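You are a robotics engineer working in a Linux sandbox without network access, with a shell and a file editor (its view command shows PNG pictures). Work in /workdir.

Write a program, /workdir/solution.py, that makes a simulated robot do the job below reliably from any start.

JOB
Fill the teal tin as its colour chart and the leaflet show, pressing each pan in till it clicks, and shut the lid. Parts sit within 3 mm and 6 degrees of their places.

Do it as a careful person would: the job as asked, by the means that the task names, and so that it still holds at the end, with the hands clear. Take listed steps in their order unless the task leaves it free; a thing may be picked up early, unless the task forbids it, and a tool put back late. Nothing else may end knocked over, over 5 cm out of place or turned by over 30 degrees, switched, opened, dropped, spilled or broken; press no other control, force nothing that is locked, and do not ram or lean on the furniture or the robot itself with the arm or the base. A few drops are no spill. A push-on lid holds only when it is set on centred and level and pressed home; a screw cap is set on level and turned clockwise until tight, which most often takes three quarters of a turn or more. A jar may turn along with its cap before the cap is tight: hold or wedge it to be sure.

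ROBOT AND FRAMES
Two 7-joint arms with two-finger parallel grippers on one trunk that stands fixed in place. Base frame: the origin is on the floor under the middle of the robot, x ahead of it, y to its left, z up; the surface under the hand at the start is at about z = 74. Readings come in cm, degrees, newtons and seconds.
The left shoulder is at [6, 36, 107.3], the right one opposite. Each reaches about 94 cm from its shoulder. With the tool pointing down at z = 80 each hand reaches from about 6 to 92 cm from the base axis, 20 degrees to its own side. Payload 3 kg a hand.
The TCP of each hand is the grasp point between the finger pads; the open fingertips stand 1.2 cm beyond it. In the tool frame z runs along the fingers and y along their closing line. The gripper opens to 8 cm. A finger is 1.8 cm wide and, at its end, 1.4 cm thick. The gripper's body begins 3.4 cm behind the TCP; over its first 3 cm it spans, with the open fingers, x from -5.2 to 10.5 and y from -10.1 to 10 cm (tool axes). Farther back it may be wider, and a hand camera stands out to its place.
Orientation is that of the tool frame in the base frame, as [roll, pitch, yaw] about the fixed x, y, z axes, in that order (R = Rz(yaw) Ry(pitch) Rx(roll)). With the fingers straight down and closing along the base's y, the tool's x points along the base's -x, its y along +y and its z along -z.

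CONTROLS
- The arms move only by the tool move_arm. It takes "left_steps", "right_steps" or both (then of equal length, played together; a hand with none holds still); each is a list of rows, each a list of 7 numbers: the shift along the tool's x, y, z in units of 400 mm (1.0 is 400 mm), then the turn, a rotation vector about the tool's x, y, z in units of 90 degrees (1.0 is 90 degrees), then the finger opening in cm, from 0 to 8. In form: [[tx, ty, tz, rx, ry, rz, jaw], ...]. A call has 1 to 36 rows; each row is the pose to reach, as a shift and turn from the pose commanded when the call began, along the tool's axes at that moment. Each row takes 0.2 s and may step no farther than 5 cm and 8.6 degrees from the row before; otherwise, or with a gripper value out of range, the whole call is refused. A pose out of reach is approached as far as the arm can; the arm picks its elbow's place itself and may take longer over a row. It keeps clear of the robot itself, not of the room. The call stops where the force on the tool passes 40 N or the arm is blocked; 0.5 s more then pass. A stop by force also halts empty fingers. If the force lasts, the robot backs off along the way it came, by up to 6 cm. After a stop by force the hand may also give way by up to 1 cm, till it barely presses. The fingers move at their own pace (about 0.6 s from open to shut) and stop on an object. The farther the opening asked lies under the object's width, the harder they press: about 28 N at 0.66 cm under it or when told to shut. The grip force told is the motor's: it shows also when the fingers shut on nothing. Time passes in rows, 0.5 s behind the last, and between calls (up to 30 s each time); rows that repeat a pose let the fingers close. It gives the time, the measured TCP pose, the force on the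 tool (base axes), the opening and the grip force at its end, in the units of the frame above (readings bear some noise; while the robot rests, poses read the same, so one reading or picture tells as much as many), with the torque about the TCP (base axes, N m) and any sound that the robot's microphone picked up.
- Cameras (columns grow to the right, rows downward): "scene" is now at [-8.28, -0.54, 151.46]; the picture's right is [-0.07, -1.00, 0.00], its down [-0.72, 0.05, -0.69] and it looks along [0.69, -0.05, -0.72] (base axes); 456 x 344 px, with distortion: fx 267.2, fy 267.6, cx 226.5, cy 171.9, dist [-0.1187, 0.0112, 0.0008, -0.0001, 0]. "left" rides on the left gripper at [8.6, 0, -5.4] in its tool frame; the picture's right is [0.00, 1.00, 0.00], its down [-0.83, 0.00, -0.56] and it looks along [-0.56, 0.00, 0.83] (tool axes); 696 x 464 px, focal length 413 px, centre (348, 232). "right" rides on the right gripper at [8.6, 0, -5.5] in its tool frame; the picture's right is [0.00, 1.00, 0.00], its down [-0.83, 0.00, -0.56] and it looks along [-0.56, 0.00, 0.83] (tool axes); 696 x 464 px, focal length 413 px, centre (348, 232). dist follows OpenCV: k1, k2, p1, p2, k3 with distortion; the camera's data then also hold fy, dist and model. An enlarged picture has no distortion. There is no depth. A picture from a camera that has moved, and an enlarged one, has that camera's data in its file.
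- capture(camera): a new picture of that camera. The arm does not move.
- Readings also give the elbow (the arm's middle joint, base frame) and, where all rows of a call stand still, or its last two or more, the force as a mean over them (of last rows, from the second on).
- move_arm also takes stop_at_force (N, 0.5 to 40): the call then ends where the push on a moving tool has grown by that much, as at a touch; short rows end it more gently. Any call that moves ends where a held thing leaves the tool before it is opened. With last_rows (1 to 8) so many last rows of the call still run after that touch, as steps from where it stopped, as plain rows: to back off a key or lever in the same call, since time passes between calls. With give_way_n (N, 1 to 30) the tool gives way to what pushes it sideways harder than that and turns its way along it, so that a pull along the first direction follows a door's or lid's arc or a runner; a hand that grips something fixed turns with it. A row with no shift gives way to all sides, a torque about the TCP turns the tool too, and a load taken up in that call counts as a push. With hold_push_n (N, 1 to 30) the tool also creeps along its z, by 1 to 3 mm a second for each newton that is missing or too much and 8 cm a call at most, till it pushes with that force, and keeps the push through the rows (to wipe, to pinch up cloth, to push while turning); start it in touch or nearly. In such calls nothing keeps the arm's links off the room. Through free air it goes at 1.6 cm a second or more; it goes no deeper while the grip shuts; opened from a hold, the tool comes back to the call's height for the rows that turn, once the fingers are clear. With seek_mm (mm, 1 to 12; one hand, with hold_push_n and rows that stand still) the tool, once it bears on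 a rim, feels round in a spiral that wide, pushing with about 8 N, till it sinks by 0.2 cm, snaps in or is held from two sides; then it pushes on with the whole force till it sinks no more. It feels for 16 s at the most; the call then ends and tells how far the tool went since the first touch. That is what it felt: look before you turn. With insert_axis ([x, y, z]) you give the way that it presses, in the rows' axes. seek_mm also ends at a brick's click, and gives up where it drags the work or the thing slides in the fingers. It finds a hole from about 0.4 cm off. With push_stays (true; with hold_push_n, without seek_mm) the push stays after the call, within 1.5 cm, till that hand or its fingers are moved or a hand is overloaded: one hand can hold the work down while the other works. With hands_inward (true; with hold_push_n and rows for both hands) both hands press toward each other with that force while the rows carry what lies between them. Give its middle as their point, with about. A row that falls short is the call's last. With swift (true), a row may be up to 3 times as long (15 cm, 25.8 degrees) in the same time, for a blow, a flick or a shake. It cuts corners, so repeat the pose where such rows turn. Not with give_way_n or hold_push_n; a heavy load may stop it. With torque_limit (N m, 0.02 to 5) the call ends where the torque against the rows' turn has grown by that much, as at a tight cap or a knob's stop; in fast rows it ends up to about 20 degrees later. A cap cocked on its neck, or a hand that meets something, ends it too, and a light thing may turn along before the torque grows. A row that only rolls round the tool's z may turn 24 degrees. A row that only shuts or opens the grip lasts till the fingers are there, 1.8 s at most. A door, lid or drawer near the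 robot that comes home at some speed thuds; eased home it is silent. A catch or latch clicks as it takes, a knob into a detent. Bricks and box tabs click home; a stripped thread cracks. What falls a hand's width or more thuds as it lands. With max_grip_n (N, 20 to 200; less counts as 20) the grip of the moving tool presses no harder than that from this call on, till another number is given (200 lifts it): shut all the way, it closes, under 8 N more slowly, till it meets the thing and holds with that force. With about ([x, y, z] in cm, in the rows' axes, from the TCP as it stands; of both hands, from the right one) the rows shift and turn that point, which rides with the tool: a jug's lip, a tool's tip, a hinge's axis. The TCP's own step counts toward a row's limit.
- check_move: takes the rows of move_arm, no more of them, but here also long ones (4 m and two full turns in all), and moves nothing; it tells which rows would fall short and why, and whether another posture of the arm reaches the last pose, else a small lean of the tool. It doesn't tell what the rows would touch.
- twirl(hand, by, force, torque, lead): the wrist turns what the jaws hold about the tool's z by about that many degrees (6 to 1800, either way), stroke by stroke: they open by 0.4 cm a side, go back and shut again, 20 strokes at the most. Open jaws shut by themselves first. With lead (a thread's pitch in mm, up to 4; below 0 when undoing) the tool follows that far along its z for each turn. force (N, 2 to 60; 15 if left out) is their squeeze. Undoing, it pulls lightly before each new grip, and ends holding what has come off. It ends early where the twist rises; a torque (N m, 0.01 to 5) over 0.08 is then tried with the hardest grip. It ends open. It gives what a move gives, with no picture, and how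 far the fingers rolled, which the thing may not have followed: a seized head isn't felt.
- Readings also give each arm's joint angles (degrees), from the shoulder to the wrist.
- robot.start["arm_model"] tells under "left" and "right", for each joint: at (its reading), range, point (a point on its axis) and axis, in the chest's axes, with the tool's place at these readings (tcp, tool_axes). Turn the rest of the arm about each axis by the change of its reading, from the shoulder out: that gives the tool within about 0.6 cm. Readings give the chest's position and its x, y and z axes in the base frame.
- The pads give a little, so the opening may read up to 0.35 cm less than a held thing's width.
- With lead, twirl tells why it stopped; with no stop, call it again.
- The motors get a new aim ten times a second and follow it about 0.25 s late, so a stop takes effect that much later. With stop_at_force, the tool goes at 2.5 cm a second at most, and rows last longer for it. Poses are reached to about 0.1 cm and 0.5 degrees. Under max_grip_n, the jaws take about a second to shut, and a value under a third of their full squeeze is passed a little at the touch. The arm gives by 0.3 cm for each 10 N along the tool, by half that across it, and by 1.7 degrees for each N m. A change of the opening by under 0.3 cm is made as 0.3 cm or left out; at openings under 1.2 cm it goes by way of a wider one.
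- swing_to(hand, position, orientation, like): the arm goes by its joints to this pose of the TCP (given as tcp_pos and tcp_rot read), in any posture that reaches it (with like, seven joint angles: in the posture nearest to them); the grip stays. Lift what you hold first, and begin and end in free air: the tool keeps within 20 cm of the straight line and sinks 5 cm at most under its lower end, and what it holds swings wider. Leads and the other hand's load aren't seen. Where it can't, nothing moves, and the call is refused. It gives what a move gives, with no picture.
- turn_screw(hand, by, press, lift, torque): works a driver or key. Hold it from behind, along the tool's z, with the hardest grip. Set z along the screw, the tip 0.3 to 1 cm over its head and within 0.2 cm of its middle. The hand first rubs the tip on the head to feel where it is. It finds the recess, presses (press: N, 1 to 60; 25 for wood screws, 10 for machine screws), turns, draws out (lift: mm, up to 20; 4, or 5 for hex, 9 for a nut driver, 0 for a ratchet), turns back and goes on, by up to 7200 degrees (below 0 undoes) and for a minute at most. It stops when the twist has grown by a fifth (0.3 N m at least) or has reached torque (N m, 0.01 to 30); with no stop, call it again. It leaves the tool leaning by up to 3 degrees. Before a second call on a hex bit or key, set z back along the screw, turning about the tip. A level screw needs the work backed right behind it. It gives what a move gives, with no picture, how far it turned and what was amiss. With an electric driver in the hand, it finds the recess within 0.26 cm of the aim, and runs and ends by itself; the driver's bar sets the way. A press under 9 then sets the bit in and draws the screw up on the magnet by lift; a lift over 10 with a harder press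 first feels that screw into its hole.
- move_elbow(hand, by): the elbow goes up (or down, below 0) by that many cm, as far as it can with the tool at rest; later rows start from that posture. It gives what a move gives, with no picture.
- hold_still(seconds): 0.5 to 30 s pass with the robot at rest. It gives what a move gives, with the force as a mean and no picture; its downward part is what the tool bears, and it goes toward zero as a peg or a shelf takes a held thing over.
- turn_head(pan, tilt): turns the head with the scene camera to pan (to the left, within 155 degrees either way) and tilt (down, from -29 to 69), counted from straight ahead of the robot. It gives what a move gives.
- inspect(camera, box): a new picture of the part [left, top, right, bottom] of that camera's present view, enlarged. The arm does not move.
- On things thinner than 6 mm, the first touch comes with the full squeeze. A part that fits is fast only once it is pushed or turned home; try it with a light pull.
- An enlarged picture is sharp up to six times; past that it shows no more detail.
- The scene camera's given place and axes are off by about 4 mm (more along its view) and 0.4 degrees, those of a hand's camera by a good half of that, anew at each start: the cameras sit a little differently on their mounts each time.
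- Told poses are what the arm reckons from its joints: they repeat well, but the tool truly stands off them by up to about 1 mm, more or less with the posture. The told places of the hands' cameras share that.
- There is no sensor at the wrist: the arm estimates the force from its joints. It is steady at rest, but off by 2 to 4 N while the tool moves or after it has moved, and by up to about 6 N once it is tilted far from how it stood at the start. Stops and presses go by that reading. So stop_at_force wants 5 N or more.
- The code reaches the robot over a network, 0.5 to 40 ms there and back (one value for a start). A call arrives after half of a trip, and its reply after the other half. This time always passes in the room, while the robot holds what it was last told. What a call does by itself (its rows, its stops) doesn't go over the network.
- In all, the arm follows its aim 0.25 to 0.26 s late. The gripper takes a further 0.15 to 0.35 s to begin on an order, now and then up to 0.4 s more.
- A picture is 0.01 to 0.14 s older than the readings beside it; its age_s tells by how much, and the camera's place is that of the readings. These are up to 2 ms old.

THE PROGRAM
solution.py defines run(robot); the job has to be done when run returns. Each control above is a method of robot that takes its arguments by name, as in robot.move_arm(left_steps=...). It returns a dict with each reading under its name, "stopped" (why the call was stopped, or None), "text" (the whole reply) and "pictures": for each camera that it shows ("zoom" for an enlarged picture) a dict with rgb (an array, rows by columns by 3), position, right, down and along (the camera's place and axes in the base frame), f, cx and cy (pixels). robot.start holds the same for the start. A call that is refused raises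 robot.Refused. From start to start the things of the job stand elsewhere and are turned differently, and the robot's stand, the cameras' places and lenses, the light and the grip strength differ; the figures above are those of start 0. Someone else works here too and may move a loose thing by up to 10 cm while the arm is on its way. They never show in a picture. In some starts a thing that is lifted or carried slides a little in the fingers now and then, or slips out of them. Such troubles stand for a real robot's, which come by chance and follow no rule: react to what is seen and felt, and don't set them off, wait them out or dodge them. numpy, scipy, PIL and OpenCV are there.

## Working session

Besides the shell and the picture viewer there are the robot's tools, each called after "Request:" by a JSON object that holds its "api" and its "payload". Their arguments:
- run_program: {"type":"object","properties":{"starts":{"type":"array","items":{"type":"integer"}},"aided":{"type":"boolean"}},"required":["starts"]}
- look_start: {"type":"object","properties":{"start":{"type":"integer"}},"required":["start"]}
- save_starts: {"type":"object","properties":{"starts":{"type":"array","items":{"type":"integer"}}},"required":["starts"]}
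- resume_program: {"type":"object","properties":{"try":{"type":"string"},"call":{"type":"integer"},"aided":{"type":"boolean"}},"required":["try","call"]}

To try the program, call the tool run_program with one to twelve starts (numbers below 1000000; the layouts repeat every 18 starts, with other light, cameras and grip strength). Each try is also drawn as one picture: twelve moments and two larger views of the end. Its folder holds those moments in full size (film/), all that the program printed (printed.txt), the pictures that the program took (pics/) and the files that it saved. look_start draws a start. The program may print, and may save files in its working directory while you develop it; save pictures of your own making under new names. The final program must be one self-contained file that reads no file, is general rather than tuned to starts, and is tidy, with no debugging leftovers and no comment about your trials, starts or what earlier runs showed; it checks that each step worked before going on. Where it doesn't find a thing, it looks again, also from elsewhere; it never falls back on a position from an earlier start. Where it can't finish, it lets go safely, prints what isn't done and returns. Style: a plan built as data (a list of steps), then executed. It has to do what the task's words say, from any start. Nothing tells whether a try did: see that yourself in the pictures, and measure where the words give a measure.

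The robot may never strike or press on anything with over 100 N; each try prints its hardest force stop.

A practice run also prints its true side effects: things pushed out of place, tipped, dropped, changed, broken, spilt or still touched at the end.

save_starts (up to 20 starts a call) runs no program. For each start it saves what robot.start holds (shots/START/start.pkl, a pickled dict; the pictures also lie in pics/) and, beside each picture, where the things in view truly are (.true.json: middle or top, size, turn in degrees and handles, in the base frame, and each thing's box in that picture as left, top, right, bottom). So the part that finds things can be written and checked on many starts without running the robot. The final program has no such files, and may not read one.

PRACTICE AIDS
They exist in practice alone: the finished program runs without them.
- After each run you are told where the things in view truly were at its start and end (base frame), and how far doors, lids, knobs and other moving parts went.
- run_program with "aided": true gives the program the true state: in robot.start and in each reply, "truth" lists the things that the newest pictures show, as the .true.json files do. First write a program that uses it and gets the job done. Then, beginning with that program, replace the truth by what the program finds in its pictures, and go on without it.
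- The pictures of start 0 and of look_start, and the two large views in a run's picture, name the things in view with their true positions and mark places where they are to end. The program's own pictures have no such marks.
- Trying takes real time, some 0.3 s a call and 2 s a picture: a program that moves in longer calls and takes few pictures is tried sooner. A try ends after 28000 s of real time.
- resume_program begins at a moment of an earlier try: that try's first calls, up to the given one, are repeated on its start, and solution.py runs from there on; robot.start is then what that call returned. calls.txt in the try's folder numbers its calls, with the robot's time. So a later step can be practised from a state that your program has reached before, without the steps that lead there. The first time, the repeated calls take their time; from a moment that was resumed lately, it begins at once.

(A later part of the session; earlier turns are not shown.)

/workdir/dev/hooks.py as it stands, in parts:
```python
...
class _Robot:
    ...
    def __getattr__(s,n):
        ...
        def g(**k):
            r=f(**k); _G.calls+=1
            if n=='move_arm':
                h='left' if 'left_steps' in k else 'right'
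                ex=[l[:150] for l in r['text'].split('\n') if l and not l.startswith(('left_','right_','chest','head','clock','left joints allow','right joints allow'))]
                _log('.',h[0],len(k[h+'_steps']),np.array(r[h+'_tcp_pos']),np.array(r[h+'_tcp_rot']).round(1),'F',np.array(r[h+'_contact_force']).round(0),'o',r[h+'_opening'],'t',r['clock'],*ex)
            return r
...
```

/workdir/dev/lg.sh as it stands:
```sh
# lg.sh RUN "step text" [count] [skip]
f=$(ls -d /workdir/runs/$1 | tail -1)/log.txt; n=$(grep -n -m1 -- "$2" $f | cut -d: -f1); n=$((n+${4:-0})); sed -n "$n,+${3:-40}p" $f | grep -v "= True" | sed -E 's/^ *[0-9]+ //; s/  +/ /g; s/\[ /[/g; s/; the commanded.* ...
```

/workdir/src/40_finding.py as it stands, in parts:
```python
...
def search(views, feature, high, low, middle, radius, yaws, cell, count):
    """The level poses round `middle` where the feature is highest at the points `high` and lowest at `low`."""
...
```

```bash
cd /workdir; sed -i "s/'left joints allow','right joints allow'))\]/'left joints allow','right joints allow','stops so far'))]/; s/'t',r\['clock'\],\*ex)/'t',r['clock'],'j',np.array(r[h+'_joint angles']).round(0).astype(int),'e',np.array(r[h+'_elbow']).round(0).astype(int),*ex)/" dev/hooks.py; sed -i -E 's/ stops so far: [0-9]+, the hardest at [0-9]+ N//' runs/013*/log.txt; sh dev/lg.sh '013_start21' 'STEP set in the back row, pan 1' 400 | grep -E "take|weigh_up|stopped|put_down|STEP set|check p|set_in [bf]|\. [lr] (1[0-9]|20)" | cut -c1-170 | head -120
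```

```text
c59 #### STEP set in the back row, pan 1
c59 take pan([55.01 10.32 75.37] y-41.9 t0.0)[1.03 0.88 0.17] G(right ([0. 0. 1.67] y-90.0 t0.0) 3.5)
c60 . r 15 [55.06 10.38 80.57] [-180. 0.1 -131.9] F [-1. -1. 1.] o 3.54 t 61.7
c61 check p61 ([54.9 10.27 75.42] y-42.0 t0.0) s0.99 n181) d [-0.1 -0.05 0.05] 0.0
c66 weigh_up p66 ([54.9 10.31 78.93] y-42.5 t0.1) s0.97 n111) d [0.04 0.01 0.03] 0.6
c66 set_in back row, pan 1
c67 . r 20 [54.86 10.28 80.62] [179.6 0.3 7.1] F [-1. 1. 1.] o 2.06 t 71.9
c68 . r 13 [62.86 -26.74 80.59] [179.6 0.3 7. ] F [-2. 0. 1.] o 0.0 t 74.7 stopped in row 13 (right hand): the held thing left the tool
c68 !! set_in the right hand was stopped in row 13 (right hand): the held thing left the tool
c68 !! fill the right hand was stopped in row 13 (right hand): the held thing left the tool
c69 take pan([72.74 21.64 74.97] y-167.3 t90.0) G(left ([1.56 0. 0.7 ] y180.0 t66.0) 4.7)
c70 . r 20 [50.92 -35.32 107.25] [-179.8 -0.1 -86.8] F [-1. 2. 1.] o 0.0 t 80.9
c71 . r 14 [39.01 -43.93 107.25] [-179.9 0.1 179.8] F [-1. 1. 1.] o 0.0 t 84.2
c72 . l 20 [72.96 23.62 95.4 ] [180. 23.9 85.7] F [-1. 3. 0.] o 4.7 t 88.9
c74 check p74 ([72.56 21.68 75.08] y-117.6 t90.0) s0.98 n189) d [-0.18 0.04 0.11] 0.0
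c79 weigh_up p79 ([72.5 21.67 78.53] y-23.6 t89.9) s0.98 n139) d [-0.01 0.02 0.04] 0.3
c79 put_down [right]
c80 . l 16 [63.11 7.19 80.07] [179.8 -24. 153.4] F [0. 3. -0.] o 3.3 t 100.0
c81 weigh_up p81 ([62.44 7.52 78.53] y-26.6 t41.5) s0.98 n142) d [-0. 0. 0.] 0.1
c82 . l 11 [63.13 7.17 77.54] [179.9 -23.9 153.4] F [-0. 2. 1.] o 3.3 t 102.8
c85 check p85 ([62.7 7.33 75.42] y-26.6 t0.0) s0.47 n189) d [0.24 -0.16 0.05] 0.2
c87 check p87 ([63.28 7.06 75.41] y-26.5 t0.0) s0.99 n189) d [-0. 0.01 -0.01] 0.1
c94 . l 14 [39.01 44.04 107.11] [-179.8 0.1 179.8] F [0. 1. 1.] o 8.0 t 113.3
c95 . r 10 [48.68 -28.91 95.54] [179.9 9.8 -170.5] F [-1. -1. 0.] o 8.0 t 115.9
c98 check p98 ([62.54 -26.1 75.45] y-69.0 t0.0) s0.99 n140) d [-0. 0.01 -0.02] 0.2
c102 check p102 ([67.18 -13.35 74.82] y-83.6 t0.0) s0.53 n196) d [0.58 0.39 -0.52] 0.9
c102 take pan([62.54 -26.1 75.45] y-69.0 t0.0)[1.03 0.87 0.17] G(right ([0. 0. 1.67] y90.0 t0.0) 3.5)
c103 . r 20 [59.05 -26.91 95.44] [-178.5 -2.1 -28.6] F [2. 0. 0.] o 3.52 t 122.5
c104 . r 13 [62.63 -26.16 80.56] [-179.9 -0.1 21. ] F [-1. -1. 1.] o 3.52 t 125.6
c105 check p105 ([62.56 -25.99 75.43] y-69.1 t0.0) s0.99 n181) d [0.03 0.11 -0.02] 0.1
c111 weigh_up p111 ([62.39 -26.02 78.87] y-70.1 t0.3) s0.97 n112) d [-0.09 -0.02 -0.05] 0.6
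c111 set_in back row, pan 1
c114 weigh_up p114 ([62.99 -26.81 78.77] y-82.9 t0.2) s0.94 n112) d [0.02 0. 0.02] 0.2
c119 weigh_up p119 ([62.89 -26.69 76. ] y-83.1 t0.3) s0.97 n113) d [0.01 0.01 0.01] 0.4
c123 weigh_up p123 ([62.85 -26.74 76.09] y-83.6 t0.4) s0.95 n113) d [-0.01 -0. -0. ] 0.1
c127 weigh_up p127 ([62.97 -26.79 76. ] y-83.6 t0.5) s0.97 n112) d [0.01 0. 0.01] 0.2
c131 weigh_up p131 ([62.89 -26.77 76.03] y-83.5 t0.4) s0.94 n113) d [-0.02 -0. -0.02] 0.2
c140 . r 15 [63.01 -26.7 76.96] [179.9 0.1 6.7] F [-1. -2. 4.] o 0.0 t 159.1 heard: snap stopped in row 12 (right hand): the force on the tool changed by as much as was a
c141 #### STEP set in the back row, pan 2
c141 take pan([54.61 -51.75 74.79] y-86.1 t0.0)[1.03 0.54 0.24] G(right ([0. 0. 1.67] y-90.0 t0.0) 3.5)
c142 . r 20 [56.27 -46.74 81.95] [180. 0.2 -139.7] F [-1. -0. -1.] o 3.5 t 165.9
c144 check p144 ([54.6 -51.83 74.7 ] y-86.3 t0.0) s0.98 n181) d [-0.02 -0.08 -0.09] 0.2
c149 weigh_up p149 ([54.52 -51.88 78.21] y-86.4 t0.6) s0.96 n113) d [0.01 -0.03 0.03] 0.9
c149 set_in back row, pan 2
c150 . r 20 [60.42 -31.81 80.23] [179.6 -0.7 -44.7] F [-0. 1. 0.] o 2.06 t 178.1
c153 weigh_up p153 ([62.64 -24.08 78.31] y96.4 t2.3) s0.84 n113) d [-0.03 -0.02 -0.19] 1.9
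c158 weigh_up p158 ([62.58 -24.14 75.87] y96.5 t1.9) s0.91 n113) d [0.02 0.01 -0.01] 1.9
c162 weigh_up p162 ([62.58 -24.15 75.96] y96.0 t0.2) s0.96 n113) d [-0.01 0. -0.01] 0.4
c166 weigh_up p166 ([62.6 -24.15 76.05] y96.5 t0.3) s0.95 n113) d [0.01 0. 0.01] 0.3
c170 weigh_up p170 ([62.57 -24.12 75.93] y96.5 t0.4) s0.95 n113) d [-0.01 0. -0.01] 0.3
c174 weigh_up p174 ([62.64 -24. 75.98] y96.4 t0.2) s0.94 n113) d [0. -0. 0.] 0.2
c183 . r 15 [62.62 -24.08 76.97] [-180. 0.2 6.8] F [-2. -1. 2.] o 0.0 t 208.1 heard: snap stopped in row 11 (right hand): the force on the tool changed by as much as was 
c184 #### STEP set in the back row, pan 3
c184 take pan([62.37 -1.5 75.01] y84.1 t27.3)[0.81 0.21 0.2 ] G(right ([0.62 -0. 1.2 ] y180.0 t27.3) 4.7)
c185 . r 17 [62.44 -1.47 79.95] [-179.9 -0.1 -96.5] F [-1. -0. 1.] o 4.68 t 214.6
c186 check p186 ([62.22 -1.41 74.94] y83.6 t34.2) s0.92 n165) d [-0.15 0.09 -0.07] 7.1
c186 take pan([62.22 -1.41 74.94] y83.6 t34.2)[0.8 0.25 0.25] G(right ([0.76 -0. 1.12] y180.0 t34.2) 4.7)
c188 check p188 ([62.23 -1.38 74.9 ] y83.5 t34.8) s0.90 n165) d [0. 0.03 -0.04] 0.9
c192 . r 4 [62.2 -1.47 79.78] [-180. 0.5 -96.6] F [-1. 1. -0.] o 2.28 t 221.9 stopped in row 4 (right hand): the held thing left the tool
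c192 !! take the right hand was stopped in row 4 (right hand): the held thing left the tool
c192 !! fill the right hand was stopped in row 4 (right hand): the held thing left the tool
c195 . r 20 [40.65 -40.67 107.21] [179.8 0. -173.6] F [-2. 0. 1.] o 3.28 t 229.7
c197 . l 15 [50.38 6.47 95.19] [179.9 9.7 146.4] F [-1. 1. 1.] o 8.0 t 234.1
c200 check p200 ([62.5 -0.16 75.4 ] y83.7 t0.0) s0.99 n202) d [-0.09 0.04 0.09] 0.0
c202 check p202 ([68.77 -22.22 74.78] y96.4 t0.0) s0.52 n191) d [0.63 -0.73 -0.52] 0.3
c203 check p203 ([67.17 -22.25 76.47] y96.8 t0.0) s0.52 n192) d [-0.55 0.66 0.49] 0.6
c205 take pan([62.5 -0.16 75.4 ] y83.7 t0.0)[0.79 0.22 0.22] G(right ([0. 0. 1.67] y90.0 t0.0) 3.5)
c206 . l 16 [38.97 44.06 107.27] [-179.9 0. 179.8] F [0. 1. 0.] o 8.0 t 240.2
c207 . r 20 [62.68 -0.33 84.32] [179.9 -0.1 173.7] F [-0. 0. 1.] o 3.58 t 244.7
c209 check p209 ([62.39 -0.29 75.23] y83.7 t0.0) s0.98 n181) d [-0.11 -0.13 -0.18] 0.1
c214 weigh_up p214 ([62.38 -0.32 78.78] y83.2 t0.7) s0.94 n112) d [-0. -0.02 0.01] 0.6
c214 set_in back row, pan 3
c215 . r 20 [62.4 -0.21 80.36] [179.7 -0.4 -38.2] F [-1. 1. 1.] o 2.06 t 255.6
c216 . r 16 [62.45 -21.4 80.23] [179.2 0. 6.4] F [-1. 1. 2.] o 2.06 t 259.4
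c218 weigh_up p218 ([62.36 -21.41 78.61] y-83.8 t0.1) s0.97 n112) d [-0.03 -0.01 -0.02] 0.2
c223 weigh_up p223 ([62.39 -21.44 75.96] y-83.8 t0.5) s0.91 n113) d [0.05 0.01 0.04] 0.3
c227 weigh_up p227 ([62.39 -21.43 75.96] y-83.3 t0.3) s0.95 n113) d [-0. 0. -0.] 0.0
c231 weigh_up p231 ([62.35 -21.54 76.04] y-83.2 t0.6) s0.96 n111) d [-0. -0. -0.01] 0.1
c235 weigh_up p235 ([62.39 -21.53 75.99] y-83.8 t0.1) s0.95 n113) d [-0. 0. 0.] 0.3
c238 weigh_up p238 ([62.29 -21.48 76. ] y-83.2 t0.3) s0.96 n111) d [-0.02 -0. -0.01] 0.2
c247 . r 15 [62.37 -21.45 76.94] [179.8 0.2 6.5] F [-3. -0. 5.] o 0.0 t 286.2 heard: snap stopped in row 12 (right hand): the force on the tool changed by as much as was 
c248 #### STEP set in the back row, pan 4
c248 take pan([63.28 7.06 75.41] y-26.5 t0.0)[1.01 0.54 0.74] G(right ([0. 0. 1.67] y-90.0 t0.0) 3.5)
c249 . r 20 [63.35 7.03 80.57] [179.9 -0.1 -116.5] F [-2. -0. 1.] o 3.5 t 293.1
c250 check p250 ([63.24 6.89 75.19] y-26.7 t0.0) s0.98 n181) d [-0.05 -0.17 -0.22] 0.2
c255 weigh_up p255 ([63.27 6.86 78.68] y-26.8 t0.6) s0.97 n114) d [0.03 0. 0.03] 0.6
c255 set_in back row, pan 4
c256 . r 20 [62.33 -11.46 80.33] [179.6 0.1 -28.8] F [1. -0. 0.] o 0.0 t 301.6 stopped in row 13 (right hand): the held thing left the tool
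c256 !! set_in the right hand was stopped in row 13 (right hand): the held thing left the tool
c256 !! fill the right hand was stopped in row 13 (right hand): the held thing left the tool
c258 . r 20 [51.37 -16.27 95.34] [-177.2 7.7 -136.1] F [-1. 1. 0.] o 7.96 t 307.7
c263 check p263 ([85.58 -3.29 76.03] y-8.9 t80.8) s0.56 n130) d [-0.52 -0.2 0.27] 1.0
c266 . r 13 [38.96 -44.03 107.25] [179.6 -0.3 179.9] F [-1. 0. 1.] o 7.96 t 314.7
c267 . l 14 [59.11 11.26 99.27] [179.9 -14.3 154.9] F [-1. 1. 1.] o 8.0 t 318.0
c273 . l 14 [38.84 44.06 107.27] [-179.8 0.1 -179.7] F [-0. 1. 1.] o 8.0 t 322.7
c277 check p277 ([54.9 -38.82 75.33] y-4.8 t0.0) s1.00 n145) d [-0.05 0.03 0.19] 0.0
c282 . l 20 [48.83 -16.33 95.23] [179.8 9.8 -160.4] F [-0. 0. 1.] o 8.0 t 333.7
c289 . l 11 [59.43 6.9 99.27] [-179.9 -14.2 -144.7] F [-1. 1. 1.] o 8.0 t 339.4
c295 . l 15 [38.98 44.04 107.14] [-179.9 0. 179.9] F [0. 1. 0.] o 8.0 t 344.1
c296 . r 14 [57.51 -44.4 99.23] [179.6 -14.2 -124.9] F [-0. -2. -1.] o 7.96 t 347.6
c302 . r 10 [60.98 -18.74 99.29] [179.9 -14.3 -162.5] F [0. -0. 1.] o 7.96 t 351.7
c305 check p305 ([60.01 -14.08 75.85] y5.2 t72.1) s0.91 n130) d [-0.01 0.04 -0.04] 1.3
c307 check p307 ([68.45 -23.77 76.66] y8.3 t60.5) s0.39 n130) d [-0.1 0.1 -0.12] 13.4
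c310 check p310 ([67.12 -9.36 77.34] y-72.3 t68.1) s0.42 n130) d [-0.11 -0.12 0.34] 3.2
c311 . r 13 [38.92 -43.98 107.23] [-179.9 0.1 -179.7] F [-0. -0. 1.] o 7.96 t 358.9
```

```bash
cd /workdir; grep -n "passe\|40 N\|blocked" runs/013_start1/log.txt | head -3 | cut -c1-250; n=$(grep -n "passe\|40 N\|blocked" runs/013_start1/log.txt | head -1 | cut -d: -f1); sed -n "$((n-4)),$((n+3))p" runs/013_start1/log.txt | cut -c1-200; sh dev/lg.sh '013_start20' 'STEP bring' 22; sh dev/lg.sh '013_start20' 'STEP set in the front row, pan 1' 50 0 230;  python - <<'E'
import pickle
s=pickle.load(open('/workdir/shots/0/start.pkl','rb'))
for h in ('left','right'): print(s['arm_model'][h]['range'], s['arm_model'][h]['point'])
E
for f in runs/013*/log.txt runs/012*/log.txt; do echo $f; grep weigh_up $f | python -c "
import sys,re
for l in sys.stdin:
    m=re.search(r'd \[(.*)\] (.*)',l); d=[float(x) for x in m[1].split()]
    if max(map(abs,d))>0.12 or float(m[2])>2.5: print('  ',' '.join(l.split()[1:]))
"; done
```

```text
334: 135 c229   . l 15 [60.39 -5.14 77.13] [180.    0.  178.6] F [ 0. -1.  0.] o 0.0 t 250.9 heard: snap stopped in row 12 (left hand): the force on the tool passed its limit at 40 N (the readings are from after the stop); the commanded pose is now t
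 131 c226  . l 4 [60.28 -4.97 78.63] [179.9  -0.2 178.6] F [ 1. -0. -0.] o 0.0 t 245.8
 133 c227  . l 3 [60.27 -4.97 78.62] [179.9  -0.2 178.6] F [ 1. -0. -0.] o 0.0 t 247.0
 133 c227  push_down left [60.27 -5.03 76.02] 1.5294117647058822 26
 134 c228   . l 3 [60.26 -5.09 77.46] [179.9  -0.2 178.6] F [ 2. -1. -2.] o 0.0 t 248.1
 135 c229   . l 15 [60.39 -5.14 77.13] [180.    0.  178.6] F [ 0. -1.  0.] o 0.0 t 250.9 heard: snap stopped in row 12 (left hand): the force on the tool passed its limit at 40 N (the readings are fro
 135 c230   . l 9 [60.42 -5.16 82.11] [180.    0.  178.6] F [ 1. -1. -2.] o 0.0 t 253.2
 135 c230  = [True 75.92999999999999]
 135 c230  #### STEP set in the front row, pan 1
c46 #### STEP bring the tin within reach
c46 bring_tin_near
c47 . r 20 [74.39 -15.77 99.48] [178. 1.8 -50.5] F [-1. -1. -2.] o 1.29 t 46.3
c48 . r 12 [75.35 -9.45 79.58] [179.7 -0.1 -17.2] F [-2. -0. 0.] o 1.29 t 49.2
c49 watch_tin p49 ([78.93 -17.76 74.75] y162.6 t0.2) s1.00 n491) d [-0.08 0.09 -0.1 ] 0.2
c50 . r 2 [75.3 -9.43 77.11] [-179.8 0. -17.2] F [-1. 1. -0.] o 1.29 t 50.2
c51 . r 5 [75.29 -9.35 76.11] [-179.8 0. -17.7] F [-1. 0. -0.] o 1.29 t 51.7
c52 . r 3 [75.28 -9.35 76.11] [-179.8 0. -17.6] F [-1. 1. -0.] o 0.27 t 53.2
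c53 . r 16 [65.92 -14.48 76.11] [179.9 -0.3 -3.3] F [1. 1. -0.] o 0.27 t 57.0
c54 . r 3 [65.93 -14.48 76.11] [179.9 0.2 -3.3] F [0. 1. -0.] o 1.29 t 58.5
c55 . r 6 [65.91 -14.52 79.63] [180. 0.1 -3.3] F [-2. -0. -0.] o 1.29 t 60.2
c55 locate_tin
c56 . r 20 [66.4 -19.23 99.42] [172.6 -3.2 -99.5] F [-2. -1. -0.] o 8.0 t 64.7
c57 . r 11 [66.85 -22.66 99.44] [-179.5 -14. -168.1] F [-0. 0. -1.] o 8.0 t 67.5
c59 locate_tin p59 ([71.62 -21.72 74.81] y176.8 t0.3) s0.99 n2612) d [-0.01 0. -0. ] 0.1
c59 #### STEP set in the back row, pan 1
c59 fill back row, pan 1
c59 take pan([73.75 19.34 75.45] y17.0 t0.0)[1.03 0.88 0.14] G(left ([0. 0. 1.15] y180.0 t0.0) 4.7)
c60 . r 13 [39.11 -44.09 107.3 ] [179.8 -0.3 -179.7] F [-2. 0. -0.] o 8.0 t 71.5
c61 . l 20 [73.6 19.3 79.94] [179.6 -0.4 -162.9] F [0. -0. 0.] o 4.72 t 76.0
c61 check left pan([73.75 19.34 75.45] y17.0 t0.0)[1.03 0.88 0.14]
c62 check p62 ([73.71 19.24 75.44] y16.9 t0.0) s0.98 n189) d [-0.04 -0.1 -0. ] 0.1
c314 #### STEP set in the front row, pan 1
c314 fill front row, pan 1
c314 take pan([80.25 13.92 75.41] y81.0 t0.0)[0.16 0.62 0.66] G(left ([0. 0. 1.15] y-0.0 t0.0) 4.7)
c315 . r 20 [41.23 -42.44 107.33] [179.9 0.3 173.4] F [-1. -1. -2.] o 0.0 t 428.6
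c316 . r 2 [39.07 -43.94 107.28] [179.9 0.2 179.9] F [-2. -1. -0.] o 0.0 t 429.5
c317 . l 18 [80.27 14.12 80.02] [179.9 0.1 80.9] F [-0. 1. -0.] o 4.72 t 434.2
c317 check left pan([80.25 13.92 75.41] y81.0 t0.0)[0.16 0.62 0.66]
c318 check p318 ([80.28 13.88 75.4 ] y80.9 t0.0) s0.99 n189) d [0.02 -0.04 -0. ] 0.1
c319 . l 2 [80.16 14. 78.13] [-179.8 -0.2 81.2] F [-1. -2. 0.] o 4.72 t 435.4
c320 . l 2 [80.26 13.86 78.18] [179.6 0.1 80.7] F [-0. -1. -0.] o 4.72 t 436.5
c321 . l 6 [80.26 13.89 77.87] [179.6 0.1 80.7] F [-1. -0. -0.] o 4.72 t 437.4 left hand out of reach, approached as far as the arm can: row 2 (row 2: joint 1, 2 at its end (1 is at the shoulder); short by 0.4 cm and 0.0 degrees)
c322 . l 3 [80.16 13.87 77.88] [179.6 0.1 80.7] F [-1. -0. -0.] o 0.0 t 439.3
c322 !! take the pan has slipped from the fingers
c322 !! fill the pan has slipped from the fingers
c322 recover
c323 . l 5 [80.24 13.85 80.83] [179.7 0. 80.7] F [-0. 1. -2.] o 0.0 t 440.8
c323 fill front row, pan 1
c323 scan [80.16 13.87 75.06] 0
c324 . l 19 [80.16 13.87 96.09] [179.8 0. 80.7] F [-1. -0. -1.] o 8.0 t 442.4 left hand out of reach, approached as far as the arm can: row 5 (row 5: joint 1 at its end (1 is at the shoulder); short by 2.0 cm and 0.0 degrees)
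c324 !! scan the left hand does not get to its place
c324 scan [80.28 13.88 75.06] 0
c325 . l 15 [80.21 14.09 97.08] [179.8 0. 80.7] F [-1. -0. -0.] o 8.0 t 443.1 left hand out of reach, approached as far as the arm can: row 1 (row 1: joint 1 at its end (1 is at the shoulder); short by 1.0 cm and 0.0 degrees)
c325 !! scan the left hand does not get to its place
c325 scan [76.21 9.56 75.06] 0
c326 . l 16 [80.15 14.28 97.99] [179.8 0. 81.3] F [-1. -0. 0.] o 8.0 t 443.9 left hand out of reach, approached as far as the arm can: row 1 (row 1: joint 1 at its end (1 is at the shoulder); short by 1.6 cm and 0.0 degrees)
c326 !! scan the left hand does not get to its place
c326 scan [75.52 -40.7 75.06] 0
c327 . l 19 [80.08 14.32 98.74] [179.3 0. 81.3] F [-2. 1. -1.] o 8.0 t 444.6 left hand out of reach, approached as far as the arm can: row 1 (row 1: joint 1 at its end (1 is at the shoulder); short by 2.3 cm and 0.0 degrees)
c327 !! scan the left hand does not get to its place
c327 scan [80.16 13.87 75.06] 60
c328 . l 20 [73.14 7.26 98.79] [-179.9 -2.2 -136.6] F [0. -0. -1.] o 8.0 t 449.2
c329 . l 3 [73.14 7.21 98.2 ] [-179.9 -2.3 -136.9] F [-1. 0. 0.] o 8.0 t 450.3
c331 check left pan([80.26 13.99 75.21] y80.9 t0.0)[0.16 0.62 0.66]
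c332 check p332 ([80.19 13.92 75.34] y80.9 t0.0) s0.99 n202) d [-0.07 -0.07 0.12] 0.0
c335 take pan([80.19 13.92 75.34] y80.9 t0.0)[0.16 0.62 0.66] G(left ([0. 0. 1.15] y-0.0 t0.0) 4.7)
c336 . l 20 [79.56 13.53 98.12] [-179.7 0.5 93.3] F [-1. 1. -0.] o 4.72 t 456.5 left hand out of reach, approached as far as the arm can: row 19 (row 19: joint 1 at its end (1 is at the shoulder); short by 0.3 cm and 5.0 degrees)
c337 . l 7 [79.47 13.49 79.89] [-179.8 0.4 93.4] F [1. 1. 0.] o 4.72 t 458.5
c338 . l 3 [80.19 13.97 79.96] [-179.9 -0.2 81.1] F [-1. 2. -1.] o 4.72 t 459.7
c338 check left pan([80.19 13.92 75.34] y80.9 t0.0)[0.16 0.62 0.66]
c339 check p339 ([80.29 13.91 75.41] y80.8 t0.0) s0.99 n189) d [0.1 -0.02 0.08] 0.0
c340 . l 2 [80.26 13.88 78.22] [180. 0.3 80.6] F [-1. -1. -0.] o 4.72 t 460.8
c341 . l 6 [80.23 13.95 77.48] [179.6 0.3 81.1] F [-0. 1. -1.] o 4.72 t 461.9 left hand out of reach, approached as far as the arm can: row 3 (row 3: joint 1, 2 at its end (1 is at the shoulder); short by 0.3 cm and 0.0 degrees)
c342 . l 3 [80.24 13.94 77.49] [179.6 -0.1 81.1] F [0. 0. 0.] o 0.0 t 463.9
c342 !! take the pan has slipped from the fingers
c342 !! fill the pan has slipped from the fingers
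c342 recover
c343 . l 5 [80.21 13.92 80.5 ] [179.6 -0.1 81.1] F [-1. 0. 0.] o 0.0 t 465.4
c343 fill front row, pan 1
[[-164.0, 164.0], [-99.0, 99.0], [-164.0, 164.0], [6.0, 174.0], [-164.0, 164.0], [-33.0, 179.0], [-209.0, 119.0]] [[6.0, 36.0, 0.0], [6.0, 36.0, 0.0], [5.24, 36.08, 31.59], [13.44, 35.22, 31.79], [50.97, 31.32, 20.89], [50.97, 31.32, 20.89], [59.71, 30.42, 10.18]]
[[-164.0, 164.0], [-99.0, 99.0], [-164.0, 164.0], [6.0, 174.0], [-164.0, 164.0], [-33.0, 179.0], [-209.0, 119.0]] [[6.0, -36.0, 0.0], [6.0, -36.0, 0.0], [1.24, -36.86, 31.23], [9.07, -34.59, 32.48], [44.03, -24.83, 17.49], [44.03, -24.83, 17.49], [52.52, -22.5, 6.78]]
runs/013_start0/log.txt
   c327 weigh_up p327 Fit(([ 55.92 -28.88 78.81] y6.8 t0.9) s0.95 n113) d [-0.01 0.14 -0.09] 1.0
   c539 weigh_up p539 Fit(([ 64.75 -14.13 79.09] y-42.3 t2.6) s0.98 n95) d [ 0.05 -0.02 0.04] 2.6
   c613 weigh_up p613 Fit(([ 75.58 -30.49 79.57] y0.4 t87.0) s0.97 n94) d [ 0. -0.05 -0.16] 2.9
runs/013_start1/log.txt
   c354 weigh_up p354 Fit(([53.68 0.08 76.17] y88.3 t0.9) s0.81 n131) d [-0.04 -0.26 -0.05] 0.8
   c358 weigh_up p358 Fit(([53.77 0.55 78.82] y88.5 t0.9) s0.93 n133) d [0.05 0.26 0.05] 0.9
   c381 weigh_up p381 Fit(([53.69 0.11 76.11] y87.2 t0.4) s0.77 n132) d [ 0.05 -0.35 -0.09] 0.8
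   c392 weigh_up p392 Fit(([53.69 0.28 76.13] y90.4 t0.7) s0.85 n131) d [-0.01 0.14 0.03] 1.9
   c396 weigh_up p396 Fit(([53.81 0. 76.04] y90.1 t0.9) s0.82 n135) d [ 0.06 -0.24 -0.06] 1.9
   c552 weigh_up p552 Fit(([ 59.95 -20.21 78.73] y-26.8 t1.3) s0.85 n126) d [ 0.13 0.21 -0.15] 1.3
runs/013_start20/log.txt
   c67 weigh_up p67 Fit(([73.85 19.19 78.88] y16.8 t0.3) s0.99 n130) d [ 0.14 -0.01 -0.05] 0.3
runs/013_start21/log.txt
   c153 weigh_up p153 Fit(([ 62.64 -24.08 78.31] y96.4 t2.3) s0.84 n113) d [-0.03 -0.02 -0.19] 1.9
runs/012_start0/log.txt
   c113 weigh_up p113 Fit(([55.88 24.45 78.83] y87.9 t0.4) s0.99 n132) d [-0.01 0.14 -0.04] 0.6
   c254 weigh_up p254 Fit(([71.06 11.34 78.79] y-76.2 t0.3) s0.95 n128) d [ 0.17 0.02 -0.04] 0.8
   c257 weigh_up p257 Fit(([61.64 2.5 78.84] y-83.0 t0.3) s0.96 n127) d [-0.13 -0.01 0.06] 0.6
   c320 weigh_up p320 Fit(([ 55.95 -28.85 78.83] y7.2 t0.4) s0.96 n114) d [-0.02 0.16 -0.08] 0.6
   c426 weigh_up p426 Fit(([63.61 -8.19 75.95] y96.9 t0.8) s0.98 n117) d [-0. -0.01 -0.13] 0.7
```

```bash
cd /workdir; sh dev/lg.sh '013_start21' 'set_in back row, pan 3' 56 2 120 | sed -E 's/ o 2.06 t.*//; s/F \[[^]]*\]//'
```

```text
c216 . r 16 [62.45 -21.4 80.23] [179.2 0. 6.4] 
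c217 watch_tin p217 ([65.36 -17.31 74.58] y96.6 t0.3) s0.98 n672) d [0.02 -0.08 0.01] 0.3
c218 weigh_up p218 ([62.36 -21.41 78.61] y-83.8 t0.1) s0.97 n112) d [-0.03 -0.01 -0.02] 0.2
c219 . r 2 [62.42 -21.48 78.54] [179.2 0. 6.9] 
c220 . r 3 [62.38 -21.39 77.67] [179.8 0.1 7. ] 
c221 . r 2 [62.41 -21.55 77.67] [179.4 0.3 6.9] 
c222 . r 2 [62.42 -21.44 77.54] [179.1 -0.1 6.4] 
c223 weigh_up p223 ([62.39 -21.44 75.96] y-83.8 t0.5) s0.91 n113) d [0.05 0.01 0.04] 0.3
c223 set_in p223 ([65.37 -17.32 74.61] y96.6 t0.0) s1.00 n106) d [0.01 -0.01 -0. ] 0.0
c224 . r 2 [62.31 -21.52 77.64] [179.8 0.1 6.9] 
c225 . r 2 [62.32 -21.52 77.64] [179.8 0.1 6.9] 
c226 . r 2 [62.44 -21.43 77.54] [179.4 0.3 6.9] 
c227 weigh_up p227 ([62.39 -21.43 75.96] y-83.3 t0.3) s0.95 n113) d [-0. 0. -0.] 0.0
c227 set_in p227 ([65.38 -17.31 74.61] y96.6 t0.0) s1.00 n106) d [0.01 0.01 -0. ] 0.0
c228 . r 2 [62.41 -21.52 77.54] [179.4 0.3 6.9] 
c229 . r 2 [62.3 -21.5 77.64] [179.8 0.1 6.4] 
c230 . r 2 [62.41 -21.55 77.63] [179.6 0.8 6.9] 
c231 weigh_up p231 ([62.35 -21.54 76.04] y-83.2 t0.6) s0.96 n111) d [-0. -0. -0.01] 0.1
c231 set_in p231 ([65.37 -17.33 74.61] y96.6 t0.0) s0.99 n109) d [-0.01 -0.02 -0. ] 0.0
c232 . r 2 [62.33 -21.41 77.57] [179.8 0.1 7. ] 
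c233 . r 2 [62.43 -21.54 77.58] [179.8 0.1 6.5] 
c234 . r 2 [62.44 -21.53 77.58] [179.4 0.3 6.5] 
c235 weigh_up p235 ([62.39 -21.53 75.99] y-83.8 t0.1) s0.95 n113) d [-0. 0. 0.] 0.3
c235 set_in p235 ([65.38 -17.31 74.61] y96.6 t0.0) s0.98 n109) d [0.01 0.02 -0. ] 0.0
c236 . r 2 [62.32 -21.52 77.59] [179.3 0.3 7. ] 
c237 . r 2 [62.36 -21.48 77.6 ] [179.4 0.3 7. ] 
c238 weigh_up p238 ([62.29 -21.48 76. ] y-83.2 t0.3) s0.96 n111) d [-0.02 -0. -0.01] 0.2
c238 set_in p238 ([65.39 -17.32 74.61] y96.6 t0.0) s0.99 n109) d [0. -0.01 -0. ] 0.0
c239 . r 3 [62.44 -21.51 77.61] [179.4 0.3 7. ] 
c240 . r 6 [62.43 -21.49 76.98] [179.4 0.3 7. ] 
c241 . r 3 [62.43 -21.5 76.98] [179.8 0.1 7. ]  o 2.68 t 278.4
c242 . r 4 [62.4 -21.51 80.41] [179.8 0.1 7. ]  o 2.68 t 279.7
c242 lies_in right back row, pan 3
c243 lies_in p243 ([62.34 -21.48 75.12] y96.3 t0.1) s0.98 n164) d [-0.01 0.01 0.11] 0.3
c243 #### STEP press in the back row, pan 3
c244 . r 4 [62.34 -21.5 78.43] [179.8 0.1 6.5]  o 0.0 t 281.1
c245 . r 3 [62.35 -21.5 78.44] [179.8 0.1 6.5]  o 0.0 t 282.2
c245 push_down right [62.34 -21.5 75.86] 1.5294117647058822 26
c246 . r 3 [62.36 -21.52 77.36] [179.8 0.1 6.5]  o 0.0 t 283.3
c247 . r 15 [62.37 -21.45 76.94] [179.8 0.2 6.5]  o 0.0 t 286.2 heard: snap stopped in row 12 (right hand)
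c248 . r 9 [62.33 -21.46 81.92] [179.8 0.1 6.5]  o 0.0 t 288.5
c248 = [True 75.74]
c248 #### STEP set in the back row, pan 4
c248 fill back row, pan 4
c248 take pan([63.28 7.06 75.41] y-26.5 t0.0)[1.01 0.54 0.74] G(right ([0. 0. 1.67] y-90.0 t0.0) 3.5)
c249 . r 20 [63.35 7.03 80.57] [179.9 -0.1 -116.5]  o 3.5 t 293.1
c249 check right pan([63.28 7.06 75.41] y-26.5 t0.0)[1.01 0.54 0.74]
c250 check p250 ([63.24 6.89 75.19] y-26.7 t0.0) s0.98 n181) d [-0.05 -0.17 -0.22] 0.2
c251 . r 2 [63.25 6.9 78.48] [179.9 -0.1 -117. ]  o 3.5 t 294.1
c252 . r 6 [63.27 6.92 76.92] [-179.9 0.2 -116.6]  o 3.5 t 295.8
c253 . r 3 [63.27 6.93 76.93] [-179.9 0.2 -116.6] 
c254 . r 4 [63.26 6.9 80.4 ] [-179.9 0.2 -116.6] 
c255 weigh_up p255 ([63.27 6.86 78.68] y-26.8 t0.6) s0.97 n114) d [0.03 0. 0.03] 0.6
c255 set_in back row, pan 4
c256 . r 20 [62.33 -11.46 80.33] [179.6 0.1 -28.8]  o 0.0 t 301.6 stopped in row 13 (right hand): the held 
```

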